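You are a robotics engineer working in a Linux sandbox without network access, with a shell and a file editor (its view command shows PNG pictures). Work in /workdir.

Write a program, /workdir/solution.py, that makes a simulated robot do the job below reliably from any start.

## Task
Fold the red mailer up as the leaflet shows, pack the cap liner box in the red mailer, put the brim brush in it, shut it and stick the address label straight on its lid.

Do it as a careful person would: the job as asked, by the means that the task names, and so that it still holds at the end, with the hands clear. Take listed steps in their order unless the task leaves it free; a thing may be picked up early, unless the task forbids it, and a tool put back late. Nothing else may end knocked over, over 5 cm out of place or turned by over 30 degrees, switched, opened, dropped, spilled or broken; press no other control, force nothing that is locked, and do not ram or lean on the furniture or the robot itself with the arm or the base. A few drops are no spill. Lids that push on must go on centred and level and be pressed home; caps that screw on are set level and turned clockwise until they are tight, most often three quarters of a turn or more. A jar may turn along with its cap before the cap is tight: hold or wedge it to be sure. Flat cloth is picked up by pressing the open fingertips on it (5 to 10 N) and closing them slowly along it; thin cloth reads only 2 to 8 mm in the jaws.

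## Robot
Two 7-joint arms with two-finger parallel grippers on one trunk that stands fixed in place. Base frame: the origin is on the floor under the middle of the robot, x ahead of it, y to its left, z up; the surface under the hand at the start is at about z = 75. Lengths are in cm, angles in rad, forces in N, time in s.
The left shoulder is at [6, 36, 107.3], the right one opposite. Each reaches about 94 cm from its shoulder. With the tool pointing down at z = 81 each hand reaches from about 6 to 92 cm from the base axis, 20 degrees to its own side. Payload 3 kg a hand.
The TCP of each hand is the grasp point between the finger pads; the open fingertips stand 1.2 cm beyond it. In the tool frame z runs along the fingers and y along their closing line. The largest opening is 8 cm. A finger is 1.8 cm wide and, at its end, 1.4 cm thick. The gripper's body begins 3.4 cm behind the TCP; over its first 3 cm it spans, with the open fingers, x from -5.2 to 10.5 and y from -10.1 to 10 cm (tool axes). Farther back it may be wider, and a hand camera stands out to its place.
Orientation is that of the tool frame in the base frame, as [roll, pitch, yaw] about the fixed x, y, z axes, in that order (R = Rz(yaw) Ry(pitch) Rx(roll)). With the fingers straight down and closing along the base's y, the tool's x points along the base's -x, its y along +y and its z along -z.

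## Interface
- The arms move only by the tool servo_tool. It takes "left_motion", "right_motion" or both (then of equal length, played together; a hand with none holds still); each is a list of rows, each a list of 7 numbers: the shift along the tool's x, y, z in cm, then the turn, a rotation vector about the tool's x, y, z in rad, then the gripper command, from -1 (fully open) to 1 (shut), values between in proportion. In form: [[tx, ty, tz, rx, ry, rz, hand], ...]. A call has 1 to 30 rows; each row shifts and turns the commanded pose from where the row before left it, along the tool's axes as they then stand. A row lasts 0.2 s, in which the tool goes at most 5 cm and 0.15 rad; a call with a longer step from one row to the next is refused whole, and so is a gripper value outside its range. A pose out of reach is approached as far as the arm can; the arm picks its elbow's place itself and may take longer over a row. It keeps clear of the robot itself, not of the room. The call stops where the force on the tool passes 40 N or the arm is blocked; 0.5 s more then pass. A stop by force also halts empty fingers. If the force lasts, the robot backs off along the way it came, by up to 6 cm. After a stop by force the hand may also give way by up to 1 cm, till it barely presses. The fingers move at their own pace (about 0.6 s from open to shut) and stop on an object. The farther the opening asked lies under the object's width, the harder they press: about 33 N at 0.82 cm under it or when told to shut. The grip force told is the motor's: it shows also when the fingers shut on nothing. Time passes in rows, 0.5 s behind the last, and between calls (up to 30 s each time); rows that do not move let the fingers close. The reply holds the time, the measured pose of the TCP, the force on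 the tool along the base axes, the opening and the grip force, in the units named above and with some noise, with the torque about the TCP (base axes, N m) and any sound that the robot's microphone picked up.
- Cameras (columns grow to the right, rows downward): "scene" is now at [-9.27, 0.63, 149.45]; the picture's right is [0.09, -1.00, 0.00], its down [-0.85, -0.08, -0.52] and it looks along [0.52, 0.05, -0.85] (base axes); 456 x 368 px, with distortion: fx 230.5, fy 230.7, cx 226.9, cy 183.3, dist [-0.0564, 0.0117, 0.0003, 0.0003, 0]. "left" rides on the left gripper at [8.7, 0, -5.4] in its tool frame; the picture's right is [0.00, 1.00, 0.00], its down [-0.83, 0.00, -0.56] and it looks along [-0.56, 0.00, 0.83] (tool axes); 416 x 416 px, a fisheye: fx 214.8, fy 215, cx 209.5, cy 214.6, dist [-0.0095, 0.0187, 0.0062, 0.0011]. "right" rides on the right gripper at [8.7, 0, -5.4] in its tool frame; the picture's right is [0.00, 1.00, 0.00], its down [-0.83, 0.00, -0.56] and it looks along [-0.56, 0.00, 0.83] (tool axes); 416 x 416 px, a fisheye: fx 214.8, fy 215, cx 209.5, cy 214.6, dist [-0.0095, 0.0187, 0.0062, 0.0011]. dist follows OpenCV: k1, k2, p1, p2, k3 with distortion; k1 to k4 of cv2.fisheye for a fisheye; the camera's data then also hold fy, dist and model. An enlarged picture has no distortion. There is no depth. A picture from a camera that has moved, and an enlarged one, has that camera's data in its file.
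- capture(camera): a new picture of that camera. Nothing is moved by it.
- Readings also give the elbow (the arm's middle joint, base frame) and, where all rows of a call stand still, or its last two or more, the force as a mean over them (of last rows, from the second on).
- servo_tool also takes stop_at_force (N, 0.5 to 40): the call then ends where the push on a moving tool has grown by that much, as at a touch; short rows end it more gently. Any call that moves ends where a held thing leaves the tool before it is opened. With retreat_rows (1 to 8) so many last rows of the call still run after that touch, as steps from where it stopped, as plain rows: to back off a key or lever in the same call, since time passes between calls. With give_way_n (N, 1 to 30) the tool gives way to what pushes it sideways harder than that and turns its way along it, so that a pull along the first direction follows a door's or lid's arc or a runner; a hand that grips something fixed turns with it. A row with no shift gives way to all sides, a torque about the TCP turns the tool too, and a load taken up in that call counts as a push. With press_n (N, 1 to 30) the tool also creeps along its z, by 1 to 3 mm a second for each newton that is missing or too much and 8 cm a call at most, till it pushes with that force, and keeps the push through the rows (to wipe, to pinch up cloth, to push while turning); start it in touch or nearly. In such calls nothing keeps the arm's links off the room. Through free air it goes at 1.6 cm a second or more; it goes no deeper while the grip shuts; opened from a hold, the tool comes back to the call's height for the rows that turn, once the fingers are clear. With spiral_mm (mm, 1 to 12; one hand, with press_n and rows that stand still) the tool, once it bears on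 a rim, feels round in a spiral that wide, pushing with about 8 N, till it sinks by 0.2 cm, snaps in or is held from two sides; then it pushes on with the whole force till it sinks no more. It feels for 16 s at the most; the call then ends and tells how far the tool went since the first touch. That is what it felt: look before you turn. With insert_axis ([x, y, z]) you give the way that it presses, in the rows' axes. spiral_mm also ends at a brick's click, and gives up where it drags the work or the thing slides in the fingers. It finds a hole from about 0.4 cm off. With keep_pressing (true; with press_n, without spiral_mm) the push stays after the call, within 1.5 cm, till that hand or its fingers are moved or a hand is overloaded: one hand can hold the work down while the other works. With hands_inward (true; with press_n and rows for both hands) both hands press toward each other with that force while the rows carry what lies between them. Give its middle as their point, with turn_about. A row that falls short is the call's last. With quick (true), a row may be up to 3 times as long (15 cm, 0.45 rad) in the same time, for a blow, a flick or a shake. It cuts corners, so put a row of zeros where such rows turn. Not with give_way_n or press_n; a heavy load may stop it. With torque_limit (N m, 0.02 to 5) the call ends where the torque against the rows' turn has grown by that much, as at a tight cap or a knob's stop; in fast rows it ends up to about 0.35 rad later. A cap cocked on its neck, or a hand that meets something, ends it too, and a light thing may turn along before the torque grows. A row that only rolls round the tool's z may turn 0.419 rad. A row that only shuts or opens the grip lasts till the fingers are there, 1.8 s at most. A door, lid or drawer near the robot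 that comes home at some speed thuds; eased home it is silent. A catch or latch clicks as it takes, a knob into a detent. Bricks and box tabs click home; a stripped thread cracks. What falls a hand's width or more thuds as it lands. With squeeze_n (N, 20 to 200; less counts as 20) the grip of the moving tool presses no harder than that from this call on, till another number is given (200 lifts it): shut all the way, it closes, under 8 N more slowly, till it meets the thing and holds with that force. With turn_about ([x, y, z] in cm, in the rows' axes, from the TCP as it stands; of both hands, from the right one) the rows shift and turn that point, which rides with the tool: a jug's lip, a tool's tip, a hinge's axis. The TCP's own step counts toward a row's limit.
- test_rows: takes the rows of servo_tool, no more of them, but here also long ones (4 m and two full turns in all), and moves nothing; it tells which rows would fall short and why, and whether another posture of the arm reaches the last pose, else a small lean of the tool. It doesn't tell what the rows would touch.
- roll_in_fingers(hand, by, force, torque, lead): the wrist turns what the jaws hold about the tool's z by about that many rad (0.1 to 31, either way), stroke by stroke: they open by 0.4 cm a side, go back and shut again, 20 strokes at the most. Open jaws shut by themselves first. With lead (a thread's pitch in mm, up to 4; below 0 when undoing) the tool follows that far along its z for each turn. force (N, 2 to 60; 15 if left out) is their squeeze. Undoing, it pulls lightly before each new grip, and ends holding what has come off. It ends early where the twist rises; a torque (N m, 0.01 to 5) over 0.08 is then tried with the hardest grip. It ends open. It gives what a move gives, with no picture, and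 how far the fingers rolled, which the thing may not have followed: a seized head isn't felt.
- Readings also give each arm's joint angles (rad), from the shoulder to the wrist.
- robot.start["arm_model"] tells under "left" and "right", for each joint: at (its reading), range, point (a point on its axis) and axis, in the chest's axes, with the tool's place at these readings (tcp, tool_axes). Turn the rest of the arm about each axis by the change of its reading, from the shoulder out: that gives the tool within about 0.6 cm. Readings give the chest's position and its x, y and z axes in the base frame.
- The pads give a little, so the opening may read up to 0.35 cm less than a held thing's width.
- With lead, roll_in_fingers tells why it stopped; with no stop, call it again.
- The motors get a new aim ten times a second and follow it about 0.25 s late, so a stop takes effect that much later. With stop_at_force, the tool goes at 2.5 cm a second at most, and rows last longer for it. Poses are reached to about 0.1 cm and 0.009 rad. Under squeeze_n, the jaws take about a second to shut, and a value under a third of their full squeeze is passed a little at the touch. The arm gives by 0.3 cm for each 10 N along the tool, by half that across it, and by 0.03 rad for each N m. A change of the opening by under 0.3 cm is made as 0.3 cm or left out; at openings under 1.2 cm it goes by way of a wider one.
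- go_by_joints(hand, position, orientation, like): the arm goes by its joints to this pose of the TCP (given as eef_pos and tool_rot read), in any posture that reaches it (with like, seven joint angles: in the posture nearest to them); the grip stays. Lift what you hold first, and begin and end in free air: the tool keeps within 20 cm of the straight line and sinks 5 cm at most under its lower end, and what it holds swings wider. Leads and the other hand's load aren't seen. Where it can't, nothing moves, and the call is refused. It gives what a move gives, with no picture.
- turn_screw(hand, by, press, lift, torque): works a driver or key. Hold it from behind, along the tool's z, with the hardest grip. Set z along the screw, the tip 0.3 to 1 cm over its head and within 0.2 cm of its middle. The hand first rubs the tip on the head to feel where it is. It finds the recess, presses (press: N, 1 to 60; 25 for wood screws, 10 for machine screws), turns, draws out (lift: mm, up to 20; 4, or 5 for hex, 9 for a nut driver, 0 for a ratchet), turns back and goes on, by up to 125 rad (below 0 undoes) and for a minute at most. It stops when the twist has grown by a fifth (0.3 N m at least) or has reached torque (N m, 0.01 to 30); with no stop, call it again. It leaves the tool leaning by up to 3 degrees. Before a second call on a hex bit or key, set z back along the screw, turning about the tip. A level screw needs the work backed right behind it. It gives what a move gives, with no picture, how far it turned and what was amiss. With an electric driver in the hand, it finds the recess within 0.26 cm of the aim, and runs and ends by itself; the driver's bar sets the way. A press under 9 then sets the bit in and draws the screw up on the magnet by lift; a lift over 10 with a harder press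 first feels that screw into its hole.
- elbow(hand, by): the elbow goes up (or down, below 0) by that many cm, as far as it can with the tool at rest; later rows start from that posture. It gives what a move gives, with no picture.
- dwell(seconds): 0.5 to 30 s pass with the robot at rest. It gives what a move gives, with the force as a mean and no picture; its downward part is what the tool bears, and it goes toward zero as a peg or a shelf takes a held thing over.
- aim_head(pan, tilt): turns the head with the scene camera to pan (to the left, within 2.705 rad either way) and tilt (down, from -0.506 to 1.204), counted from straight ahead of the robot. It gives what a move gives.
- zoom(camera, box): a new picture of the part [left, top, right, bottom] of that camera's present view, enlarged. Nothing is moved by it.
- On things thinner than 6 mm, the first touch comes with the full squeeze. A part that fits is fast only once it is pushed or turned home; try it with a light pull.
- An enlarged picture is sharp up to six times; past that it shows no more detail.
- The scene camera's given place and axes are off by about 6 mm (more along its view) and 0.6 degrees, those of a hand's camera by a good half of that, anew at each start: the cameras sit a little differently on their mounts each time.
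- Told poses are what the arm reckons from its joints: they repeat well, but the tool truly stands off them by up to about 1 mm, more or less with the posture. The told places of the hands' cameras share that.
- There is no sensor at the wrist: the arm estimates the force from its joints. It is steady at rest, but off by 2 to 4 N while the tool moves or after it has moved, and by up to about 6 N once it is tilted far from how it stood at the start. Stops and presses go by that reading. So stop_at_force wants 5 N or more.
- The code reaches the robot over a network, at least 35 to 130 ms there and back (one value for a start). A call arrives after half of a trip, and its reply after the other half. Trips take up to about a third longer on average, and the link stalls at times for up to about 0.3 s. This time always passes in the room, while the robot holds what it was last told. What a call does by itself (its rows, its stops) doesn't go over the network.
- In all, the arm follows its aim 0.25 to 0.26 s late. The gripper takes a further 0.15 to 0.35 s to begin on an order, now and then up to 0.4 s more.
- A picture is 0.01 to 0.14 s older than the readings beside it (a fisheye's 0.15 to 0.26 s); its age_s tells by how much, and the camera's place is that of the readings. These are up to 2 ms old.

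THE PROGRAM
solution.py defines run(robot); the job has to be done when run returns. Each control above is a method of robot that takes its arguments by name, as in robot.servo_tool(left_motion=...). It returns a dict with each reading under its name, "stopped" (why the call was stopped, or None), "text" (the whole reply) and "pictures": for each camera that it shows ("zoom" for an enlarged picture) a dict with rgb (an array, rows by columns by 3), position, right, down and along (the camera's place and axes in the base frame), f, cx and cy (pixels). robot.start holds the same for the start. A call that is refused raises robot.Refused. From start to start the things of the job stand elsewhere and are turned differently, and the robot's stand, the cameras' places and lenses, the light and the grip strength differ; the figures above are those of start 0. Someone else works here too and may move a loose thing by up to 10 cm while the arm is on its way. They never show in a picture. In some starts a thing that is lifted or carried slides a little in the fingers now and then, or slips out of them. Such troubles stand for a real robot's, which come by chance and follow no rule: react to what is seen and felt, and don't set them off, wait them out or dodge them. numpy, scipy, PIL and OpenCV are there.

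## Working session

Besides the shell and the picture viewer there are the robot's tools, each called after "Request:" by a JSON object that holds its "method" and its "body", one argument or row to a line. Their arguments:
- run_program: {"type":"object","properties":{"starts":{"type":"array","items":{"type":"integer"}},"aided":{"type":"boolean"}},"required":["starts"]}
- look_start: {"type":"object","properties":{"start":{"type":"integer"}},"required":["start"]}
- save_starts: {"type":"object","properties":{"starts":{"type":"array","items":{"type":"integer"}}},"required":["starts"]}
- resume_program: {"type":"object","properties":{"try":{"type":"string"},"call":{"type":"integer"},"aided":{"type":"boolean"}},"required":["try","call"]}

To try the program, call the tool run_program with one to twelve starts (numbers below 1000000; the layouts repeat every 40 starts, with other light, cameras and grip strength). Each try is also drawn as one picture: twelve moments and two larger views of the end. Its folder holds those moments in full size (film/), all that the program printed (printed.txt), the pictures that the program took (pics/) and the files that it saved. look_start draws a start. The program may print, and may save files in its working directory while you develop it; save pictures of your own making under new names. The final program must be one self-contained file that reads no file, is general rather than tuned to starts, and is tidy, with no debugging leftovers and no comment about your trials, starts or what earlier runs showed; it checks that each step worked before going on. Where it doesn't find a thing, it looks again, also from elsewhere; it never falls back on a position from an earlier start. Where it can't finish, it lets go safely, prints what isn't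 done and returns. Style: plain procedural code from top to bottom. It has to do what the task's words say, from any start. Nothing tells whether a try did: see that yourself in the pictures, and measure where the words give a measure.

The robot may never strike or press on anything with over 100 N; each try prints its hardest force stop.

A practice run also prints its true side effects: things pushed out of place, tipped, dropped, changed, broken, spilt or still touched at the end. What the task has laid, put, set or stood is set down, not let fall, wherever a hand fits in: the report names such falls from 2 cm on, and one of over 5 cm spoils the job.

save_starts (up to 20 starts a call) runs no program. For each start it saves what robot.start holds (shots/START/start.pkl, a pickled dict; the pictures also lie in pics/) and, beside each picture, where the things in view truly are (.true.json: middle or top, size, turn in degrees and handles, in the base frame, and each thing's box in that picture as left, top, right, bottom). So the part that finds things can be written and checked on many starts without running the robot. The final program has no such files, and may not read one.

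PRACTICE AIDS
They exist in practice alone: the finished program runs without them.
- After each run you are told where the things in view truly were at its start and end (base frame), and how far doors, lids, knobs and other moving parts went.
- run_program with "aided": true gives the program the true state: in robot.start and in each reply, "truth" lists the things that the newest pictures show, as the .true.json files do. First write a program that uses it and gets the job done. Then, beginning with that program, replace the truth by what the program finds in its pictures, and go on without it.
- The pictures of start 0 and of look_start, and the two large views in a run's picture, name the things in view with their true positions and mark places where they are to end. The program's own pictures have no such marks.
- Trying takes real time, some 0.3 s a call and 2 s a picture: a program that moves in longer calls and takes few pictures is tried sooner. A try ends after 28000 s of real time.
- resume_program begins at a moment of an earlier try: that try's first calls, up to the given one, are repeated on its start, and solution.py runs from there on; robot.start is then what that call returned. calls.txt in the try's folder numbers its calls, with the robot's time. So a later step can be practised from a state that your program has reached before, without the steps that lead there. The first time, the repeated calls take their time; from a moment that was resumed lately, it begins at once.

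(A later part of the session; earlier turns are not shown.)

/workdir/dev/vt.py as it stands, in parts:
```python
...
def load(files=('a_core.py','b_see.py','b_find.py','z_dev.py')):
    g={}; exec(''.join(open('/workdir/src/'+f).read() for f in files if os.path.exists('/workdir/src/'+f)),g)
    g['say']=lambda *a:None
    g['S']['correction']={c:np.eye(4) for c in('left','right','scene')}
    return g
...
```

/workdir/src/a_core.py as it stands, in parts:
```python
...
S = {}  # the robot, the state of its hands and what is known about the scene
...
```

Request:
{"method": "run_program", "body": {
  "starts": [46,61,79,45],
  "aided": true
}}

```text
start 46: the program ran to its end; ended at 1029 s after 515 calls; force stops 0; side effects: none; picture: runs/083_start46/film.png
truly, at the start (base frame, cm): red mailer middle [59.9, 22.1, 75.1], turned -124.0 degrees; cap liner box middle [69.7, -11.5, 76.6], turned 85.0 degrees; red mailer inside top [60.2, 21.9, 75.3], turned -124.0 degrees; brim brush middle [77.2, -12.1, 76.7], turned 85.0 degrees; address label middle [58.7, -10.7, 83.3], turned 85.0 degrees; label feeder middle [54.7, -10.4, 79.5], turned 85.0 degrees; red mailer front wall middle [53.3, 26.5, 75.1], turned to 0.0 degrees (shut 90.0, open 0.0); parcel board middle [64.3, -11.1, 75.4], turned 85.0 degrees; red mailer right front ear middle [47.8, 18.1, 75.1], turned to -0.0 degrees (shut 90.0, open 0.0); red mailer left front ear middle [59.1, 34.9, 75.1], turned to -0.0 degrees (shut 90.0, open 0.0); cap brush middle [70.9, -32.8, 76.6], turned -62.0 degrees; red mailer right outer wall middle [53.5, 12.6, 75.1], turned to -0.0 degrees (shut 90.0, open 0.0); red mailer left outer wall middle [66.3, 31.6, 75.1], turned to -0.0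 degrees (shut 90.0, open 0.0); red mailer back wall middle [66.5, 17.7, 75.1], turned to -0.0 degrees (shut 90.0, open 0.0); red mailer right wall top middle [51.6, 9.8, 75.1], turned to -0.0 degrees (shut 90.0, open 0.0); red mailer left wall top middle [68.1, 34.4, 75.1], turned to -0.0 degrees (shut 90.0, open 0.0)
truly, at the end (base frame, cm): red mailer middle [49.9, 28.4, 75.2], turned -108.0 degrees; cap liner box middle [70.4, -11.5, 76.6], turned 86.0 degrees; red mailer inside top [50.3, 28.3, 75.3], turned -108.0 degrees; brim brush middle [77.2, -12.1, 76.7], turned 85.0 degrees; address label middle [58.7, -10.7, 83.3], turned 86.0 degrees; red mailer left wall top middle [52.4, 36.0, 81.3], turned to 90.2 degrees (shut 90.0, open 0.0); red mailer left lid wing middle [59.5, 32.8, 85.7], turned to 91.3 degrees (shut 90.0, open 0.0); label feeder middle [54.7, -10.4, 79.5], turned 86.0 degrees; red mailer left outer wall middle [52.5, 36.3, 78.2], turned to 89.5 degrees (shut 90.0, open 0.0); red mailer left inner wall middle [52.3, 35.7, 78.3], turned to 89.1 degrees (shut 90.0, open 0.0); cap brush middle [70.9, -32.8, 76.6], turned -62.0 degrees; box lid middle [76.3, 60.9, 85.0], turned -89.0 degrees; red mailer front wall middle [45.3, 30.0, 78.2], turned to 90.0 degrees (shut 90.0, open 0.0); parcel board middle [64.3, -11.1, 75.4], turned 85.0 degrees; red mailer tuck flap middle [62.4, 24.3, 89.1], turned to 51.9 degrees (shut 90.0, open 0.0); red mailer lid middle [58.4, 25.6, 83.8], turned to -55.8 degrees (shut 90.0, open 0.0)
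truly, parts that move: red mailer front wall turns from 90 (shut) to 0 (open) degrees: 0 at the start, 0 to 146.1 on the way, 90 at the end; red mailer right front ear turns from 90 (shut) to 0 (open) degrees: -0 at the start, -21.7 to 153.2 on the way, 89.4 at the end; red mailer left front ear turns from 90 (shut) to 0 (open) degrees: -0 at the start, -21.7 to 150.5 on the way, 89.4 at the end; red mailer right outer wall turns from 90 (shut) to 0 (open) degrees: -0 at the start, -0.5 to 90.4 on the way, 89.6 at the end; red mailer left outer wall turns from 90 (shut) to 0 (open) degrees: -0 at the start, -0 to 90.4 on the way, 89.5 at the end; red mailer back wall turns from 90 (shut) to 0 (open) degrees: -0 at the start, -0 to 152.9 on the way, 89.1 at the end; red mailer right wall top turns from 90 (shut) to 0 (open) degrees: -0 at the start, -0.3 to 99.2 on the way, 94.8 at the end; red mailer left wall top turns from 90 (shut) to 0 (open) degrees: -0 at the start, -0 to 97.3 on the way, 90.2 at the end
Setback in trying to roll the right wall over its ears: a hand could not go its way.
The right hand is held up: a hand could not go its way.
The right hand is held up: a hand could not go its way.
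Setback in trying to pack the cap liner box: the mailer is out of reach.
Setback in trying to pack the cap liner box: the liner has been moved.
Setback in trying to pack the cap liner box: the liner has been moved.
Setback in trying to pack the cap liner box: the liner has been moved.
Stopped: the liner cannot be found. Not done: pack the cap liner box; put the brim brush in; shut the mailer; stick the label on.

start 61: the program ran to its end; ended at 151 s after 97 calls; force stops 0; side effects: none; picture: runs/083_start61/film.png
truly, at the start (base frame, cm): red mailer middle [66.3, 10.9, 75.1], turned -62.0 degrees; cap liner box middle [69.9, -20.3, 76.6], turned -101.0 degrees; red mailer inside top [66.6, 11.1, 75.3], turned -62.0 degrees; brim brush middle [62.5, -18.9, 76.7], turned -101.0 degrees; address label middle [80.8, -22.3, 83.3], turned -101.0 degrees; red mailer left outer wall middle [60.9, 21.0, 75.1], turned to -0.0 degrees (shut 90.0, open 0.0); red mailer left back ear middle [68.4, 23.5, 75.1], turned to 0.0 degrees (shut 90.0, open 0.0); red mailer left wall top middle [59.3, 24.0, 75.1], turned to -0.0 degrees (shut 90.0, open 0.0); red mailer back wall middle [73.3, 14.7, 75.1], turned to -0.0 degrees (shut 90.0, open 0.0); red mailer left front ear middle [54.6, 16.2, 75.1], turned to -0.0 degrees (shut 90.0, open 0.0); red mailer left inner wall middle [57.7, 26.9, 75.1], turned to -0.0 degrees (shut 90.0, open 0.0); red mailer front wall middle [59.3, 7.2, 75.1], turned to 0.0 degrees (shut 90.0, open 0.0); red mailer left lid wing middle [75.7, 26.6, 75.1], turned to 0.0 degrees (shut 90.0, open 0.0); red mailer lid middle [80.2, 18.3, 75.1], turned to -0.0 degrees (shut 90.0, open 0.0); red mailer right back ear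 middle [77.9, 5.7, 75.1], turned to 0.0 degrees (shut 90.0, open 0.0); red mailer right outer wall middle [71.6, 0.9, 75.1], turned to -0.0 degrees (shut 90.0, open 0.0)
truly, at the end (base frame, cm): red mailer middle [58.9, 18.1, 78.3], turned -71.0 degrees; cap liner box middle [69.9, -20.3, 76.6], turned -101.0 degrees; red mailer inside top [59.2, 18.2, 78.2], turned -71.0 degrees; brim brush middle [62.5, -18.9, 76.7], turned -101.0 degrees; address label middle [80.8, -22.3, 83.3], turned -101.0 degrees; red mailer left front ear middle [51.8, 26.3, 84.3], turned to -1.2 degrees (shut 90.0, open 0.0); red mailer left inner wall middle [52.9, 35.1, 78.3], turned to -0.1 degrees (shut 90.0, open 0.0); red mailer left wall top middle [54.0, 32.0, 78.3], turned to 0.2 degrees (shut 90.0, open 0.0); red mailer left outer wall middle [55.1, 28.8, 78.3], turned to 0.1 degrees (shut 90.0, open 0.0); red mailer left back ear middle [61.8, 29.8, 75.2], turned to 1.3 degrees (shut 90.0, open 0.0); red mailer front wall middle [55.2, 16.8, 84.5], turned to 47.8 degrees (shut 90.0, open 0.0); red mailer left lid wing middle [69.5, 31.8, 75.3], turned to -0.1 degrees (shut 90.0, open 0.0); parcel board middle [75.3, -21.3, 75.4], turned -101.0 degrees; box lid middle [91.3, 50.8, 85.0], turned -88.0 degrees; red mailer back wall middle [65.3, 20.3, 75.2], turned to 39.1 degrees (shut 90.0, open 0.0); label feeder middle [84.7, -23.0, 79.5], turned -101.0 degrees
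truly, parts that move: red mailer left outer wall turns from 90 (shut) to 0 (open) degrees: -0 at the start, -1.1 to 1.3 on the way, 0.1 at the end; red mailer left back ear turns from 90 (shut) to 0 (open) degrees: 0 at the start, 0 to 1.7 on the way, 1.3 at the end; red mailer left wall top turns from 90 (shut) to 0 (open) degrees: -0 at the start, -0.1 to 0.2 on the way, 0.2 at the end; red mailer back wall turns from 90 (shut) to 0 (open) degrees: -0 at the start, -0.1 to 65.9 on the way, 39.1 at the end; red mailer left front ear turns from 90 (shut) to 0 (open) degrees: -0 at the start, -1.2 to -0 on the way, -1.2 at the end; red mailer left inner wall turns from 90 (shut) to 0 (open) degrees: -0 at the start, -0.1 to -0 on the way, -0.1 at the end; red mailer front wall turns from 90 (shut) to 0 (open) degrees: 0 at the start, 0 to 61.5 on the way, 47.8 at the end; red mailer left lid wing turns from 90 (shut) to 0 (open) degrees: 0 at the start, -0.2 to 1.4 on the way, -0.1 at the end
Setback in trying to bend the front and back walls up: the mailer is not seen as it was expected.
Stopped: the mailer cannot be made out. Not done: bend the front and back walls up; stand the front and back walls upright; fold the right ears in; roll the left wall over its ears; roll the right wall over its ears; fold the lid's wings in; crease the tuck flap; pack the cap liner box; put the brim brush in; shut the mailer; stick the label on.

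start 79: the program ran to its end; ended at 767 s after 482 calls; force stops 0; side effects: none; picture: runs/083_start79/film.png
truly, at the start (base frame, cm): red mailer middle [53.1, 14.1, 75.1], turned -105.0 degrees; cap liner box middle [44.9, -22.3, 76.6], turned 178.0 degrees; red mailer inside top [53.5, 14.0, 75.3], turned -105.0 degrees; brim brush middle [45.2, -14.8, 76.7], turned 178.0 degrees; address label middle [44.6, -33.4, 83.3], turned 178.0 degrees; red mailer front wall middle [45.4, 16.1, 75.1], turned to 0.0 degrees (shut 90.0, open 0.0); red mailer left front ear middle [48.2, 25.9, 75.1], turned to -0.0 degrees (shut 90.0, open 0.0); red mailer right front ear middle [42.9, 6.3, 75.1], turned to -0.0 degrees (shut 90.0, open 0.0); red mailer back wall middle [60.8, 12.0, 75.1], turned to -0.0 degrees (shut 90.0, open 0.0); red mailer left outer wall middle [56.1, 25.1, 75.1], turned to -0.0 degrees (shut 90.0, open 0.0); red mailer right outer wall middle [50.1, 3.1, 75.1], turned to -0.0 degrees (shut 90.0, open 0.0); label feeder middle [44.5, -37.4, 79.5], turned 178.0 degrees; parcel board middle [44.8, -27.8, 75.4], turned 178.0 degrees; red mailer left wall top middle [56.9, 28.4, 75.1], turned to -0.0 degrees (shut 90.0, open 0.0); red mailer left back ear middle [63.3, 21.8, 75.1], turned to 0.0 degrees (shut 90.0, open 0.0); red mailer right wall top middle [49.2, -0.2, 75.1], turned to -0.0 degrees (shut 90.0, open 0.0)
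truly, at the end (base frame, cm): red mailer middle [51.7, 14.9, 75.1], turned -88.0 degrees; brim brush middle [45.3, -15.1, 76.7], turned 179.0 degrees; address label middle [52.0, 11.8, 81.2], turned -89.0 degrees; red mailer right wall top middle [52.0, 6.9, 81.2], turned to 94.7 degrees (shut 90.0, open 0.0); red mailer left wall top middle [51.5, 22.9, 81.3], turned to 85.3 degrees (shut 90.0, open 0.0); red mailer right outer wall middle [52.0, 6.6, 78.2], turned to 89.6 degrees (shut 90.0, open 0.0); red mailer left outer wall middle [51.5, 23.3, 78.2], turned to 89.6 degrees (shut 90.0, open 0.0); red mailer right lid wing middle [52.1, 7.7, 78.8], turned to 90.6 degrees (shut 90.0, open 0.0); red mailer right inner wall middle [52.0, 7.3, 78.2], turned to 84.6 degrees (shut 90.0, open 0.0); red mailer left inner wall middle [51.5, 22.6, 78.3], turned to 94.0 degrees (shut 90.0, open 0.0); red mailer lid middle [51.8, 14.9, 81.0], turned to 91.5 degrees (shut 90.0, open 0.0); red mailer front wall middle [46.8, 14.8, 78.2], turned to 89.2 degrees (shut 90.0, open 0.0); red mailer tuck flap middle [47.1, 14.8, 78.1], turned to 88.1 degrees (shut 90.0, open 0.0); red mailer back wall middle [56.6, 15.1, 78.2], turned to 91.3 degrees (shut 90.0, open 0.0); parcel board middle [44.8, -27.8, 75.4], turned 178.0 degrees; box lid middle [71.5, 50.9, 85.0], turned -88.0 degrees
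truly, parts that move: red mailer front wall turns from 90 (shut) to 0 (open) degrees: 0 at the start, 0 to 146.8 on the way, 89.2 at the end; red mailer left front ear turns from 90 (shut) to 0 (open) degrees: -0 at the start, -23.6 to 148.8 on the way, 89.4 at the end; red mailer right front ear turns from 90 (shut) to 0 (open) degrees: -0 at the start, -23.6 to 147.4 on the way, 89.4 at the end; red mailer back wall turns from 90 (shut) to 0 (open) degrees: -0 at the start, -0 to 153.8 on the way, 91.3 at the end; red mailer left outer wall turns from 90 (shut) to 0 (open) degrees: -0 at the start, -0.9 to 90.4 on the way, 89.6 at the end; red mailer right outer wall turns from 90 (shut) to 0 (open) degrees: -0 at the start, -0.6 to 90.4 on the way, 89.6 at the end; red mailer left wall top turns from 90 (shut) to 0 (open) degrees: -0 at the start, -0 to 97.8 on the way, 85.3 at the end; red mailer left back ear turns from 90 (shut) to 0 (open) degrees: 0 at the start, -45.8 to 149.5 on the way, 89.4 at the end
Setback in trying to put the brim brush in: stopped in row 9 (left hand): the held thing left the tool; the commanded pose is now the measured one.
The mailer is folded, packed, shut and labelled.

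start 45: the program ran to its end; ended at 877 s after 473 calls; force stops 2, the hardest at 40 N; side effects: none; picture: runs/083_start45/film.png
truly, at the start (base frame, cm): red mailer middle [55.2, 20.4, 75.1], turned -86.0 degrees; cap liner box middle [57.8, -15.7, 76.6], turned -77.0 degrees; red mailer inside top [55.6, 20.4, 75.3], turned -86.0 degrees; brim brush middle [50.5, -17.4, 76.7], turned -77.0 degrees; address label middle [68.6, -13.2, 83.3], turned -77.0 degrees; red mailer back wall middle [63.1, 21.0, 75.1], turned to -0.0 degrees (shut 90.0, open 0.0); red mailer left back ear middle [62.2, 31.1, 75.1], turned to 0.0 degrees (shut 90.0, open 0.0); red mailer lid middle [70.9, 21.6, 75.1], turned to -0.0 degrees (shut 90.0, open 0.0); red mailer left lid wing middle [70.1, 31.0, 75.1], turned to 0.0 degrees (shut 90.0, open 0.0); red mailer right back ear middle [63.7, 10.9, 75.1], turned to 0.0 degrees (shut 90.0, open 0.0); red mailer left outer wall middle [54.3, 31.8, 75.1], turned to -0.0 degrees (shut 90.0, open 0.0); red mailer right lid wing middle [71.6, 12.2, 75.1], turned to 0.0 degrees (shut 90.0, open 0.0); red mailer left wall top middle [54.1, 35.2, 75.1], turned to -0.0 degrees (shut 90.0, open 0.0); red mailer right outer wall middle [56.0, 9.0, 75.1], turned to -0.0 degrees (shut 90.0, open 0.0); red mailer front wall middle [47.3, 19.8, 75.1], turned to 0.0 degrees (shut 90.0, open 0.0); label feeder middle [72.5, -12.2, 79.5], turned -77.0 degrees
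truly, at the end (base frame, cm): red mailer middle [51.1, 19.0, 75.2], turned -90.0 degrees; cap liner box middle [51.9, 19.6, 76.2], turned -89.0 degrees; red mailer inside top [51.5, 19.0, 75.3], turned -90.0 degrees; brim brush middle [51.6, 19.2, 77.9], turned -90.0 degrees; address label middle [68.6, -13.2, 83.3], turned -77.0 degrees; red mailer left lid wing middle [58.8, 26.2, 85.7], turned to 91.2 degrees (shut 90.0, open 0.0); red mailer left wall top middle [51.1, 27.0, 81.3], turned to 89.8 degrees (shut 90.0, open 0.0); red mailer left outer wall middle [51.1, 27.3, 78.2], turned to 89.5 degrees (shut 90.0, open 0.0); red mailer left front ear middle [48.4, 27.0, 78.1], turned to 89.4 degrees (shut 90.0, open 0.0); red mailer left inner wall middle [51.1, 26.6, 78.3], turned to 89.6 degrees (shut 90.0, open 0.0); red mailer left back ear middle [53.9, 27.0, 78.1], turned to 89.4 degrees (shut 90.0, open 0.0); red mailer tuck flap middle [64.2, 19.0, 89.2], turned to 51.7 degrees (shut 90.0, open 0.0); cap brush middle [70.9, -37.8, 76.6], turned -62.0 degrees; parcel board middle [63.2, -14.5, 75.4], turned -77.0 degrees; red mailer lid middle [60.1, 19.0, 83.9], turned to -55.1 degrees (shut 90.0, open 0.0); label feeder middle [72.5, -12.2, 79.5], turned -77.0 degrees
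truly, parts that move: red mailer back wall turns from 90 (shut) to 0 (open) degrees: -0 at the start, -0 to 153.7 on the way, 89.2 at the end; red mailer left back ear turns from 90 (shut) to 0 (open) degrees: 0 at the start, -45.7 to 149.9 on the way, 89.4 at the end; red mailer lid turns from 90 (shut) to 0 (open) degrees: -0 at the start, -75.6 to 10.6 on the way, -55.1 at the end; red mailer left lid wing turns from 90 (shut) to 0 (open) degrees: 0 at the start, -0.4 to 157.2 on the way, 91.2 at the end; red mailer right back ear turns from 90 (shut) to 0 (open) degrees: 0 at the start, -45.7 to 145.8 on the way, 89.4 at the end; red mailer left outer wall turns from 90 (shut) to 0 (open) degrees: -0 at the start, -0 to 90.4 on the way, 89.5 at the end; red mailer right lid wing turns from 90 (shut) to 0 (open) degrees: 0 at the start, 0 to 157.4 on the way, 91.1 at the end; red mailer left wall top turns from 90 (shut) to 0 (open) degrees: -0 at the start, -0 to 97.8 on the way, 89.8 at the end
Setback in trying to put the brim brush in: a hand could not go its way.
The right hand is held up: a hand could not go its way.
Setback in trying to put the brim brush in: the brush has been moved.
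Setback in trying to put the brim brush in: the brush has been moved.
Stopped: the brush cannot be found. Not done: put the brim brush in; shut the mailer; stick the label on.
```

```bash
cd /workdir/runs; cut -c1-170 083_start79/log.txt | grep -v "^\[\|match"
```

```text
  look #15 q0.97 e[0.0,-0.1]0 
  found #20 label q0.82 [-0.58,0.33,0.18]0.5
edge 35.1 board -11.6
== bend the front and back walls up 0 16.4
  look #25 q0.97 e[0.1,-0.1]0 
  look #32 q0.96 e[0.1,-0.1]0 
  look #37 q0.98 e[0.1,-0.1]0 
  look #44 q0.95 e[0.0,-0.1]0 
  look #52 q0.90 e[0.0,-0.0]0 
  look #77 q0.98 e[0.1,-0.0]1 F=50 
== stand the front and back walls upright 0 92.8
  look #85 q0.99 e[0.0,-0.1]1 
  look #96 q0.97 e[0.1,-0.1]1 B=88 Lb=-22 Rb=-22 
  look #107 q0.96 e[0.1,-0.0]0 F=86 
== fold the right ears in 0 156.3
  look #112 q0.95 e[0.1,-0.0]0 
  look #119 q0.97 e[0.2,-0.1]1 
  look #127 q0.97 e[0.1,-0.0]1 
  look #132 q0.90 e[0.1,0.1]1 
  look #139 q0.92 e[0.1,0.1]0 
  look #144 q0.92 e[0.1,0.1]0 
  look #157 q0.92 e[0.2,0.1]0 B=78 
  look #171 q0.96 e[0.1,0.0]0 Ro=23 Rt=1 Ri=1 
== roll the left wall over its ears 0 241.2
  look #176 q0.95 e[0.2,-0.0]0 
  look #183 q0.96 e[0.2,-0.0]1 
  look #189 q0.97 e[0.2,-0.1]1 
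  look #202 q0.96 e[0.1,-0.1]1 
  look #215 q0.95 e[0.2,-0.0]1 B=86 tuck=7 Lo=29 Lt=1 Li=1 
  >> 222 heard: click
  look #234 q0.98 e[0.1,-0.1]0 tuck=1 
== roll the right wall over its ears 0 349.9
  look #239 q0.92 e[0.0,-0.0]0 
  look #245 q0.88 e[0.1,-0.1]1 
  STOP 250 stopped in row 4 (right hand): the held thing left the tool; the commanded pose is now the measured one
  >> 253 heard: click
  look #261 q0.75 e[0.2,-0.0]0 lid=0(-5) 
  look #273 q0.97 e[0.1,-0.0]1 Lf=89(-9) Rw=91 
== fold the lid's wings in 0 415.5
  look #278 q0.98 e[0.2,-0.0]1 Lf=89(-10) 
  look #284 q0.91 e[0.2,-0.0]1 Lf=89(-9) 
  look #295 q0.96 e[0.1,0.0]0 Lw=92 Lf=89(-9) 
== crease the tuck flap 0 446.3
  look #300 q0.95 e[0.0,0.0]0 Lf=89(-10) 
  look #310 q0.87 e[-0.1,-0.0]0 
  look #322 q0.96 e[0.1,0.0]1 lid=-55 tuck=52 Lf=89(-9) 
== pack the cap liner box 0 486.6
  found #327 liner q0.75 [-0.57,0.15,0.00]0.5
  found #327 brush q0.81 [-0.27,0.42,0.00]1.5
plan liner [(np.float64(-1.13), 'left'), (np.float64(-1.2), 'right'), (np.float64(-1.51), 'left')]
  drift right [0.241,0.003] 502.4
  found #332 liner q0.67 [-0.04,-0.21,0.00]-0.5
  look #341 q0.92 e[0.0,-0.0]0 
  found #349 liner q0.71 [-0.10,-0.37,0.00]1.0
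  look #354 q0.96 e[0.1,-0.0]0 Lf=89(-9) 
== put the brim brush in 0 545.2
  found #359 brush q0.83 [-0.30,0.30,0.00]1.0
plan brush [(np.float64(-0.09), 'left'), (np.float64(-0.14), 'right'), (np.float64(-0.16), 'left')]
  drift right [0.209,0.005] 559.6
  found #364 brush q0.82 [-0.02,0.22,0.00]3.0
  look #373 q0.83 e[-0.0,0.0]-0 lid=-54(+7) 
  STOP 374 stopped in row 9 (left hand): the held thing left the tool; the commanded pose is now the measured one
SETBACK #374 stopped in row 9 (left hand): the held thing left the tool; the commanded pose is now the  move:189 < go:196 < place:1467 < pack:1483
  look #390 q0.96 e[0.2,-0.1]0 
  look #395 q0.97 e[0.2,-0.0]0 Lf=89(-14) Rb=89(-9) 
== put the brim brush in 1 611.9
  found #400 brush q0.51 [-6.50,-31.40,1.20]93.5
  found #404 brush q0.55 [-6.54,-31.48,1.20]93.5
  look #409 q0.96 e[0.2,-0.0]0 Lf=89(-14) Rb=89(-10) 
== shut the mailer 0 657.9
  look #414 q0.97 e[0.1,-0.0]-0 Lf=89(-14) Rb=89(-9) 
  look #431 q0.97 e[0.2,0.0]-0 lid=92(+4) Lf=89(-13) Rb=89(-8) 
== stick the label on 0 697.8
  look #435 q0.97 e[0.2,-0.0]0 lid=92(+11) Lf=89(-14) Ri=84(+15) 
  found #435 label q-0.01 [-9.56,-50.83,-1.70]110.1
  found #440 label q0.87 [-0.54,0.13,0.18]1.0
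  found #444 label q0.84 [-0.33,0.01,0.18]1.0
  found #452 label q0.28 [-0.20,2.25,-11.67]-10.0
  look #458 q0.98 e[0.2,-0.1]0 lid=92(+15) Lf=89(-10) 
  look #464 q0.89 e[0.1,-0.1]0 lid=92(+15) Lf=89(-8) 
in hand 0.51 [0.40,0.48] 6.000000000000001
  look #482 q0.88 e[0.2,0.1]0 lid=92(+21) Lf=89(-8) Ri=85(+16) 
  found #482 label q0.50 [-0.02,0.08,0.40]0.6
END liner [-1.07,0.74,2.00] -178.0
END brush [29.76,-7.44,2.60] -93.0
END label [3.11,0.19,6.20] -1.0
END F=89 B=91 lid=92 tuck=88 Lw=92 Lf=89 Lb=89 Lo=90 Lt=85 Li=94 Rw=91 Rf=89 Rb=89 Ro=90 Rt=95 Ri=85
```

```bash
cd /workdir/runs; cut -c1-190 083_start61/log.txt; echo; sed -n '/pack the cap/,$p' 083_start45/log.txt | cut -c1-170
```

```text
  drift right [0.201,0.001] 6.7
  drift right [0.214,0.001] 14.1
  look #15 q0.97 e[-0.1,0.1]-0 
  found #20 label q0.87 [0.13,-0.00,0.18]0.0
edge 54.8 board -10.9
== bend the front and back walls up 0 19.6
[at -4.2 -2.2 -62] #20 d[0.11,0.08]0.1 
  look #25 q0.98 e[-0.1,0.1]-0 
  look #32 q0.98 e[0.0,0.1]-0 
[at 3.7 0.5 -89] #32 d[0.09,-0.04]0.1 
[hold] #36 L[-6.1,4.3,0.5] f[-1,-8,22] w8.0 d[0.09,0.06]0.1 
  look #41 q0.94 e[0.0,0.1]-0 
[lifted] #43 L[-6.1,4.4,0.6] f[1,-0,19] w8.0 R[5.7,-5.8,3.8] f[5,-6,-0] w2.1 d[0.14,0.28]1.3 F=55 Lb=2 
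[astride] #44 L[-6.1,4.4,0.6] f[1,0,19] w8.0 R[5.6,-6.4,3.3] f[2,-1,-1] w1.22 d[0.14,0.28]1.3 F=53 
[pinch] #45 L[-6.1,4.4,0.6] f[1,-1,19] w8.0 R[5.6,-6.4,3.2] f[-1,1,1] w0.27 d[0.04,0.18]0.3 F=61 
[carried] #48 R[5.5,-6.4,3.3] f[-1,1,5] w0.27 d[0.13,0.26]-0.1 
[hold] #52 L[-10.1,16.2,0.6] f[3,-9,18] w1.52 d[0.13,0.26]-0.1 
[swung] #54 L[-10.2,16.5,0.6] f[-2,3,14] w1.53 R[5.5,-1.1,11.8] f[1,0,2] w0.24 d[0.07,2.54]-0.1 tilt53 F=24 B=50 lid=4 
[carried] #59 R[5.6,-6.5,3.3] f[-0,-0,1] w0.25 d[0.16,0.05]0.0 F=61 B=40 
  look #66 q0.44 e[0.7,0.2]1 F=48(+35) B=39(-58) lid=2(+22) Lf=-1(+8) Lo=0(-12) Li=-0(-24) Ro=0(+10) 
SETBACK #66 the mailer is not seen as it was expected look:576 < break_hinges:1061 < carry_out:1652
[state] #66 L[-19.1,-5.0,21.1] f[-1,-0,0] w8.0 R[19.1,-4.9,20.9] f[0,-0,0] w7.95 d[0.15,-2.61]-1.0 tilt40 
  drift right [0.276,0.007] 109.3
  look #79 q0.58 e[-1.2,-0.5]0 F=48(+21) B=39(-40) Lf=-1(+33) Ro=0(+24) Ri=0(-28) 
  look #84 q0.29 e[1.9,-0.8]8 F=48(+25) B=39(-55) lid=2(+14) Lw=-0(+9) Rw=0(-22) Rb=0(+46) Ro=0(-24) Ri=0(-17) 
  look #89 q0.43 e[4.5,1.8]0 B=39(-57) tuck=0(+23) Lb=1(+30) Lo=0(-26) Rb=0(+31) Ro=0(-24) Ri=0(-16) 
SETBACK #97 the mailer cannot be made out carry_out:1647 < run:1670
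[state] #97 L[-25.8,5.1,31.8] f[1,2,-2] w8.0 R[44.1,-22.7,31.8] f[0,0,1] w7.95 d[0.15,-2.61]-1.0 tilt40 
END liner [39.89,-2.10,2.50] -30.0
END brush [36.16,-8.64,2.60] -30.0
END label [45.33,7.55,8.30] -30.0
END F=48 B=39 lid=2 tuck=0 Lw=-0 Lf=-1 Lb=1 Lo=0 Lt=0 Li=-0 Rw=0 Rf=1 Rb=0 Ro=0 Rt=0 Ri=0

== pack the cap liner box 0 489.8
   match liner board (10.5, 4.5, 1.7) 0.83 board
  found #315 liner q0.83 [0.04,0.10,0.00]-0.0
   match brush board (9, 3.2, 1.8) 0.86 board
  found #315 brush q0.86 [0.17,0.07,0.00]-180.0
plan liner [(np.float64(-1.04), 'left'), (np.float64(-1.07), 'right'), (np.float64(-1.7), 'right')]
  drift left [0.273,0.006] 507.2
   match liner board (10.5, 4.5, 1.7) 0.82 board
  found #320 liner q0.82 [0.04,0.10,0.00]1.0
[gripped] #323 L[31.3,5.3,2.2] f[-3,1,-0] w4.35 d[0.01,-0.27]0.2 
  look #329 q0.93 e[0.3,-0.0]-0 
[down] #330 L[-3.7,0.4,4.1] f[-3,-3,2] w4.35 d[0.16,-0.31]0.1 
   match liner mailer (10.5, 4.5, 1.7) 0.81 mailer
  found #337 liner q0.81 [-0.11,0.26,0.00]-0.5
  look #342 q0.97 e[0.2,0.0]-0 
== put the brim brush in 0 540.8
   match brush board (9, 3.2, 1.8) 0.86 board
  found #347 brush q0.86 [0.17,0.07,0.00]-180.0
plan brush [(np.float64(-0.19), 'left'), (np.float64(-0.2), 'right'), (np.float64(-0.28), 'left')]
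   match brush board (9, 3.2, 1.8) 0.86 board
  found #352 brush q0.86 [0.21,0.19,0.00]178.0
[gripped] #355 L[36.6,-0.6,1.4] f[-1,0,0] w3.12 d[0.03,-0.22]0.1 
  look #361 q0.81 e[0.3,0.0]-0 Lf=89(-8) 
[down] #362 L[0.0,0.3,2.9] f[-2,-0,1] w3.12 d[0.04,-0.25]0.2 
  drift left [0.168,0.004] 582.7
   match brush mailer (9, 3.2, 1.8) 0.44 mailer
   match brush mailer (9, 3.2, 1.8) 0.51 mailer
   match brush mailer (9, 1.8, 3.2) 0.49 mailer
   match brush board (9, 3.2, 1.8) 0.53 mailer
   match brush board (9, 3.2, 1.8) 0.38 mailer
   match brush board (9, 1.8, 3.2) 0.5 table
   match brush table (9, 3.2, 1.8) 0.5 mailer
   match brush table (9, 3.2, 1.8) 0.42 mailer
   match brush table (9, 1.8, 3.2) 0.54 table
  found #369 brush q0.54 [-8.66,2.67,-0.60]-94.5
  !! 370 right hand out of reach, approached as far as the arm can row 4 (row 4: the arm would meet the other arm; short by 1.0 cm and 0.0 rad)
SETBACK #370 a hand could not go its way move:189 < go:196 < travel:210 < overlook:739
[state] #370 L[-25.8,-4.1,26.0] f[-1,-1,0] w8.01 R[-4.8,-6.7,32.0] f[-1,-0,0] w7.98 d[0.04,-0.25]0.2 
  !! 374 right hand out of reach, approached as far as the arm can row 4 (row 4: the arm would meet the other arm; short by 0.7 cm and 0.0 rad)
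  look #383 q0.98 e[0.3,0.0]0 
  look #388 q0.97 e[0.3,0.0]0 Lf=89(-9) 
== put the brim brush in 1 620.4
   match brush mailer (9, 3.2, 1.8) 0.44 mailer
   match brush mailer (9, 3.2, 1.8) 0.52 mailer
   match brush mailer (9, 1.8, 3.2) 0.5 mailer
   match brush board (9, 3.2, 1.8) 0.54 mailer
   match brush board (9, 3.2, 1.8) 0.38 mailer
   match brush board (9, 1.8, 3.2) 0.5 table
   match brush table (9, 3.2, 1.8) 0.5 mailer
   match brush table (9, 3.2, 1.8) 0.42 mailer
   match brush table (9, 1.8, 3.2) 0.53 table
  found #393 brush q0.53 [-8.70,2.95,-0.60]-94.5
   match brush mailer (9, 3.2, 1.8) 0.45 mailer
   match brush mailer (9, 3.2, 1.8) 0.53 mailer
   match brush mailer (9, 1.8, 3.2) 0.41 table
   match brush board (9, 3.2, 1.8) 0.57 mailer
   match brush board (9, 3.2, 1.8) 0.4 table
   match brush board (9, 1.8, 3.2) 0.6 table
   match brush table (9, 3.2, 1.8) 0.55 table
   match brush table (9, 3.2, 1.8) 0.39 table
   match brush table (9, 1.8, 3.2) 0.58 table
  found #397 brush q0.58 [-11.22,16.67,-0.60]-92.0
plan brush [(np.float64(-0.05), 'left'), (np.float64(-0.15), 'left'), (np.float64(-0.25), 'left')]
  drift right [0.195,0.004] 672.8
   match brush table (9, 3.2, 1.8) 0.28 table
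   match brush table (9, 3.2, 1.8) 0.19 table
   match brush table (9, 1.8, 3.2) 0.3 table
   match brush board (9, 3.2, 1.8) 0.26 table
   match brush board (9, 3.2, 1.8) 0.17 table
   match brush board (9, 1.8, 3.2) 0.29 table
   match brush mailer (9, 3.2, 1.8) 0.12 table
   match brush mailer (9, 3.2, 1.8) 0.15 table
   match brush mailer (9, 1.8, 3.2) 0.2 table
  found #402 brush q0.30 [-11.03,17.46,-0.60]-91.5
SETBACK #402 the brush has been moved pick:1438 < pack:1481 < <lambda>:1635 < carry_out:1652
[state] #402 L[-11.3,16.9,12.7] f[-2,-0,0] w3.78 R[68.9,-7.2,28.2] f[-1,-1,0] w7.98 d[0.03,-0.28]-0.1 
  look #415 q0.97 e[0.3,-0.0]0 
  drift right [0.197,0.004] 699.6
  look #420 q0.97 e[0.3,0.0]0 Lf=89(-8) 
== put the brim brush in 2 699.6
  drift right [0.313,0.005] 707.5
   match brush table (9, 3.2, 1.8) 0.33 table
   match brush table (9, 3.2, 1.8) 0.34 table
   match brush table (9, 1.8, 3.2) 0.29 table
   match brush board (9, 3.2, 1.8) 0.36 mailer
   match brush board (9, 3.2, 1.8) 0.25 table
   match brush board (9, 1.8, 3.2) 0.35 table
   match brush mailer (9, 3.2, 1.8) 0.22 table
   match brush mailer (9, 3.2, 1.8) 0.4 table
   match brush mailer (9, 1.8, 3.2) 0.36 table
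  found #425 brush q0.34 [0.97,8.20,-2.00]2.0
   match brush table (9, 3.2, 1.8) 0.55 table
   match brush table (9, 3.2, 1.8) 0.44 table
   match brush table (9, 1.8, 3.2) 0.45 table
   match brush board (9, 3.2, 1.8) 0.57 table
   match brush board (9, 3.2, 1.8) 0.45 table
   match brush board (9, 1.8, 3.2) 0.55 table
   match brush mailer (9, 3.2, 1.8) 0.48 table
   match brush mailer (9, 3.2, 1.8) 0.43 table
   match brush mailer (9, 1.8, 3.2) 0.64 table
  found #429 brush q0.55 [-31.77,14.95,-2.00]-155.5
plan brush [(np.float64(-0.05), 'left'), (np.float64(-0.11), 'left'), (np.float64(-0.17), 'left')]
   match brush table (9, 3.2, 1.8) 0.39 table
   match brush table (9, 3.2, 1.8) 0.23 table
   match brush table (9, 1.8, 3.2) 0.39 table
   match brush board (9, 3.2, 1.8) 0.49 table
   match brush board (9, 3.2, 1.8) 0.36 table
   match brush board (9, 1.8, 3.2) 0.38 table
   match brush mailer (9, 3.2, 1.8) 0.1 table
   match brush mailer (9, 3.2, 1.8) 0.16 table
   match brush mailer (9, 1.8, 3.2) 0.24 table
  found #434 brush q0.39 [-30.85,12.16,-2.00]-127.0
SETBACK #434 the brush has been moved pick:1438 < pack:1481 < <lambda>:1635 < carry_out:1652
[state] #434 L[-32.1,15.1,12.7] f[-2,1,0] w5.16 R[69.0,-7.3,28.0] f[-1,0,0] w7.98 d[0.02,-0.28]-0.0 
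  look #447 q0.97 e[0.3,0.0]0 
  look #452 q0.97 e[0.3,0.0]-0 
== put the brim brush in 3 786.2
   match brush table (9, 3.2, 1.8) 0.45 table
   match brush table (9, 3.2, 1.8) 0.33 table
   match brush table (9, 1.8, 3.2) 0.39 table
   match brush board (9, 3.2, 1.8) 0.49 table
   match brush board (9, 3.2, 1.8) 0.35 table
   match brush board (9, 1.8, 3.2) 0.44 table
   match brush mailer (9, 3.2, 1.8) 0.46 table
   match brush mailer (9, 3.2, 1.8) 0.22 table
   match brush mailer (9, 1.8, 3.2) 0.56 table
  found #457 brush q0.45 [-41.09,11.09,-2.00]149.5
   match brush table (9, 3.2, 1.8) 0.47 table
   match brush table (9, 3.2, 1.8) 0.33 table
   match brush table (9, 1.8, 3.2) 0.48 table
   match brush board (9, 3.2, 1.8) 0.5 table
   match brush board (9, 3.2, 1.8) 0.37 table
   match brush board (9, 1.8, 3.2) 0.48 table
   match brush mailer (9, 3.2, 1.8) 0.4 table
   match brush mailer (9, 3.2, 1.8) 0.29 table
   match brush mailer (9, 1.8, 3.2) 0.59 table
  found #461 brush q0.48 [-40.31,13.43,-0.60]176.5
   match brush table (9, 3.2, 1.8) 0.43 table
   match brush table (9, 3.2, 1.8) 0.32 table
   match brush table (9, 1.8, 3.2) 0.44 table
   match brush board (9, 3.2, 1.8) 0.49 table
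   match brush board (9, 3.2, 1.8) 0.35 table
   match brush board (9, 1.8, 3.2) 0.48 table
   match brush mailer (9, 3.2, 1.8) 0.51 table
   match brush mailer (9, 3.2, 1.8) 0.47 table
   match brush mailer (9, 1.8, 3.2) 0.56 table
  found #465 brush q0.44 [-43.52,11.88,-0.60]-70.5
SETBACK #473 the brush cannot be found pack:1476 < <lambda>:1635 < carry_out:1652 < run:1670
[state] #473 L[-26.0,-4.0,31.9] f[-2,0,-0] w7.98 R[49.0,3.7,31.8] f[-1,-1,3] w7.98 d[0.03,-0.27]0.0 
END liner [-0.60,0.80,2.00] 1.0
END brush [-0.20,0.50,3.80] 0.0
END label [32.20,17.50,8.30] 13.0
END F=90 B=89 lid=-55 tuck=52 Lw=91 Lf=89 Lb=89 Lo=90 Lt=90 Li=90 Rw=91 Rf=89 Rb=89 Ro=90 Rt=95 Ri=84
```

```bash
cd /workdir/runs; sed -n '/put the brim brush in 0/,/put the brim brush in 1/p' 083_start79/log.txt | grep "^\[" | cut -c1-170; cat > ../dev/tr.py <<'EOF'
import pickle,sys,glob
run,a,b,names=sys.argv[1],int(sys.argv[2]),int(sys.argv[3]),sys.argv[4:]
f=open(glob.glob(f'/workdir/runs/{run}*/tape.pkl')[0],'rb'); i=0
while i<=b:
    n,k,r=pickle.load(f)
    if i>=a and n not in('capture','zoom'):
        t={x['name']:x for x in r.get('truth') or []}
        print(i,n[:5],r.get('time'),*[f"{h[0].upper()}{[round(x,1) for x in r[h+'_eef_pos']]}w{r[h+'_width']}f{[round(x) for x in r[h+'_wrist_force']]}".replace(' ','') for h in('left','right') if h+'_motion' in k or n!='servo_tool'],*[f"{t[x]['centre']}y{t[x]['yaw']}t{t[x].get('tilt')}".replace(' ','') for x in names if x in t])
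    i+=1
EOF
python ../dev/tr.py 083_start79 365 380 "brim brush" "cap liner box"; python ../dev/tr.py 083_start61 58 64 "red mailer"; sed -n '/roll the right wall over its ears 0/,$p' 083_start46/log.txt | grep -v "match\|drift" | cut -c1-200 | head -50
```

```text
[gripped] #367 L[30.0,-7.0,1.5] f[-1,-2,-0] w3.12 d[-0.02,-0.08]-0.1 
[state] #374 L[0.1,0.3,3.2] f[-1,-3,1] w2.36 R[68.3,-14.2,27.9] f[0,0,0] w8.02 d[0.05,0.03]0.2 
365 servo 561.2 L[45.5,-15.2,81.8]w5.17f[-2,0,0] [45.2,-14.8,76.7]y178.0t0 [51.9,16.2,76.2]y94.0t0
366 servo 563.4 L[45.5,-15.2,77.8]w5.17f[-2,1,0] [45.2,-14.8,76.7]y178.0t0 [51.9,16.2,76.2]y94.0t0
367 servo 566.1 L[45.5,-15.1,77.7]w3.12f[-2,1,0] [45.1,-15.2,76.7]y179.0t0 [51.9,16.2,76.2]y94.0t0
368 servo 567.9 L[45.5,-15.2,88.7]w3.12f[-2,0,-1] [45.1,-15.2,87.7]y179.0t0 [51.9,16.2,76.2]y94.0t0
369 servo 571.0 L[50.5,15.1,88.1]w3.12f[-3,1,-1] [50.7,15.4,87.1]y92.0t7 [51.9,16.2,76.2]y94.0t0
370 dwell 572.1 L[50.5,15.0,88.1]w3.12f[-3,0,-1] R[39.3,-53.6,104.1]w8.02f[0,1,0] [50.7,15.3,87.1]y92.0t7 [51.9,16.2,76.2]y94.0t0
374 servo 575.5 L[51.4,15.1,79.4]w2.36f[-3,0,1] [51.6,15.3,77.9]y92.0t1 [52.0,16.2,76.1]y94.0t0
375 servo 577.4 R[39.3,-53.6,104.1]w8.02f[0,0,0] [51.6,15.3,77.9]y92.0t1 [52.0,16.2,76.1]y94.0t0
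376 servo 579.0 R[39.2,-53.7,111.0]w8.02f[1,0,-1] [51.6,15.3,77.9]y92.0t1 [52.0,16.2,76.1]y94.0t0
377 servo 580.3 L[50.7,15.1,85.3]w2.36f[-2,0,-2] [50.9,15.3,83.8]y92.0t1 [52.0,16.2,76.1]y94.0t0
378 servo 583.6 L[45.5,-15.1,88.7]w2.36f[-2,-1,0] [45.3,-15.2,87.2]y179.0t6 [52.0,16.2,76.1]y94.0t0
379 servo 586.2 L[45.5,-15.1,78.2]w2.32f[-4,2,11] [45.3,-15.2,76.8]y179.0t2 [52.0,16.2,76.1]y94.0t0
380 servo 588.1 L[45.6,-15.1,78.2]w5.24f[-2,0,-1] [45.3,-15.1,76.7]y179.0t0 [52.0,16.2,76.1]y94.0t0
58 servo 82.0 R[49.4,11.1,79.3]w0.25f[0,0,2] [58.1,13.0,75.2]y-115.0t0
59 servo 85.0 R[56.6,11.4,79.3]w0.25f[0,0,0] [61.4,19.0,75.2]y-70.0t1
60 servo 86.4 R[56.6,11.5,79.2]w2.95f[0,-1,2] [62.5,19.4,75.5]y-70.0t4
61 servo 87.5 R[54.4,10.6,83.6]w2.95f[2,-2,1] [58.5,17.9,77.5]y-70.0t28
62 servo 89.7 L[50.1,35.4,97.3]w8.0f[0,1,0] R[63.2,-0.6,97.0]w7.95f[0,0,1] [58.9,18.1,78.3]y-71.0t40
63 dwell 90.8 L[50.1,35.3,97.3]w8.0f[0,1,0] R[63.2,-0.5,97.1]w7.95f[0,0,0] [58.9,18.1,78.3]y-71.0t40
== roll the right wall over its ears 0 353.7
  look #238 q0.89 e[-0.1,0.2]1 
[tuck] #240 L[-3.6,6.0,19.0] f[0,-0,4] w0.3 d[0.27,0.30]0.3 
  look #244 q0.89 e[0.0,0.1]0 
[cage] #248 R[7.2,-1.2,3.3] f[3,1,4] w2.81 d[0.16,0.33]-0.2 Rf=90 Rb=90 Ro=90 Rt=99 Ri=49 
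  >> 251 heard: click
[press] #253 R[7.9,-1.2,1.9] f[2,-0,10] w1.33 d[0.10,0.52]-0.2 B=90 tuck=-0 Rt=87 Ri=92 
  look #259 q0.88 e[0.0,0.2]-0 
[wing] #261 L[-3.8,5.2,19.0] f[-4,2,2] w0.3 R[3.9,2.7,12.0] f[6,-1,-0] w0.0 d[0.09,-0.22]1.2 tilt2 Rw=158 
  !! 264 right hand out of reach, approached as far as the arm can row 6 (row 6: joint 5, 6 at its end (1 is at the shoulder); short by 0.3 cm and 0.122 rad)
SETBACK #264 a hand could not go its way move:189 < park:237 < erect_right:1274 < carry_out:1652
[state] #264 L[-3.6,5.1,19.0] f[-1,1,2] w0.3 R[15.3,1.1,19.7] f[4,2,-0] w3.33 d[0.12,-0.00]0.2 Rw=92 
  !! 266 right hand out of reach, approached as far as the arm can row 2 (row 2: joint 5, 6 at its end (1 is at the shoulder); short by 1.2 cm and 0.0 rad)
  !! 270 right hand out of reach, approached as far as the arm can row 1 (row 1: joint 5, 6 at its end (1 is at the shoulder); short by 3.8 cm and 0.0 rad)
  look #277 q0.97 e[-0.0,0.2]0 
  look #282 q0.97 e[0.0,0.1]0 
== roll the right wall over its ears 1 438.4
== fold the lid's wings in 0 438.4
  look #287 q0.98 e[0.0,0.1]0 
[tuck] #289 R[3.5,4.9,19.1] f[4,2,-1] w0.3 d[0.11,-0.09]-0.3 
  look #293 q0.98 e[0.0,0.0]1 
[wing] #295 L[-3.9,2.6,11.8] f[-1,-0,-0] w0.0 R[3.6,5.0,19.2] f[4,2,-1] w0.3 d[0.08,-0.12]-0.7 Lw=158 
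  look #304 q0.96 e[0.1,0.1]1 Lw=92 
== crease the tuck flap 0 470.9
  look #309 q0.97 e[0.1,0.1]1 Rf=89(-9) 
[hold] #313 R[7.6,0.0,7.3] f[6,1,18] w6.99 d[0.09,-0.04]-0.7 Rt=95 Ri=85 
  look #318 q0.90 e[0.0,0.1]1 Rf=90(-8) 
[tuck] #320 L[-3.6,5.3,19.0] f[0,0,0] w0.3 d[0.11,0.03]-0.7 lid=-2 
  look #330 q0.97 e[0.1,0.1]-0 lid=-56 tuck=52 Lf=89(-10) Rf=89(-8) 
== pack the cap liner box 0 511.3
  found #335 liner q0.68 [-0.33,-0.19,0.00]1.5
  found #335 brush q0.86 [-0.24,-0.22,0.00]1.0
plan liner [(np.float64(-1.04), 'right'), (np.float64(-1.69), 'right'), (np.float64(-1.69), 'left')]
  found #340 liner q0.63 [-0.29,-0.19,0.00]1.0
[gripped] #343 R[36.6,31.0,2.3] f[2,4,-0] w4.37 d[0.13,-0.02]0.1 
  look #349 q0.97 e[-0.0,0.1]-0 Lf=89(-8) Rf=89(-8) 
SETBACK #349 the mailer is out of reach place:1460 < pack:1483 < <lambda>:1634 < carry_out:1652
[state] #349 L[-15.2,-2.5,26.0] f[-1,0,0] w7.99 R[14.4,-0.8,13.0] f[2,1,0] w4.37 d[0.11,0.02]0.2 lid=-54 
  look #365 q0.97 e[-0.0,0.1]-0 
  look #370 q0.95 e[0.0,0.1]-0 Lf=89(-9) 
== pack the cap liner box 1 583.2
  look #375 q0.88 e[0.0,0.1]-0 Lf=89(-9) Rf=89(-9) Rb=89(-8) 
[grab] #378 L[-5.6,-4.8,4.2] f[0,-2,6] w0.3 d[-0.05,0.07]0.1 
  look #382 q0.94 e[0.1,0.2]-0 lid=-54(-9) Lf=89(-11) Rf=89(-8) Rb=89(-8) 
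[carried] #383 L[-5.3,-5.1,4.2] f[-0,-2,7] w0.3 d[0.19,-0.15]-0.0 
  look #390 q0.98 e[0.0,0.1]-0 Lf=89(-9) Rf=89(-8) Rb=89(-9) 
  found #395 liner q0.45 [36.54,15.26,-0.80]-78.0
  found #399 liner q0.53 [47.18,7.14,-0.80]106.0
  found #403 liner q0.58 [53.80,25.97,-0.80]2.5
  found #403 brush q0.63 [4.10,12.33,0.00]89.0
```

```bash
cd /workdir/dev; cat > rp.py <<'EOF'
"""views from a tape, with the calibration of that run"""
from vt import *
import time
g=load(('a_core.py','b_see.py','b_find.py','c_fold.py','d_pack.py','z_dev.py')); S=g['S']
_t={}
def tape(run):
    if run not in _t:
        T=[]; f=open(glob.glob(f'/workdir/runs/{run}*/tape.pkl')[0],'rb')
        while 1:
            try: T.append(pickle.load(f))
            except EOFError: break
        _t.clear(); _t[run]=T
    return _t[run]
def upto(run,i):
    g['TRUTH'].clear()
    for n,k,r in tape(run)[:i+1]:
        g['take_truth'](r)
        if 'left_eef_pos' in r: last=r
    S.update(at={},force={},width={},elbow={},clicks=0); g['read'](last)
def view(run,i):
    upto(run,i); n,k,r=tape(run)[i]; p=dict(list(r['pictures'].values())[0]); p['rgb']=cv2.imdecode(p['rgb'],1)
    return g['prepare'](k['camera'],p)
def calibrate(run):
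    S['correction']={c:np.eye(4) for c in('left','right','scene')}
    idx=[i for i,(n,k,r) in enumerate(tape(run)[:16]) if n=='capture' or n=='zoom' and i<7]
    V=[view(run,i) for i in idx]; T=g['true_state'](); g['fit_edges'](V,T,T,True)
def ortho(v,F,half,cell):
    a=np.arange(-half,half,cell); Y,X=np.meshgrid(-a,a,indexing='ij')
    px=g['project'](v,g['apply'](F,np.stack([X,Y,0*X],-1))); im=g['sample'](v['rgb'],px); b=g['sample'](v['blind'],px,1)
    im=(255*(im/255.)**.55).astype(np.uint8); im[b>.5]//=3
    return im
EOF
cat > v15.py <<'EOF'
from rp import *
cols=[]
for run,ids in (('083_start45',(337,369,397)),('083_start79',(349,400,404))):
    calibrate(run)
    for i in ids:
        V=[view(run,i-1),view(run,i)]; F=g['true_mailer']()@g['pose']([0,0,3]); cols.append(np.vstack([ortho(v,F,10,.075) for v in V]))
cv2.imwrite('/workdir/m.png',np.hstack(cols)[...,::-1])
EOF
python v15.py
```

```text
(no output)
```

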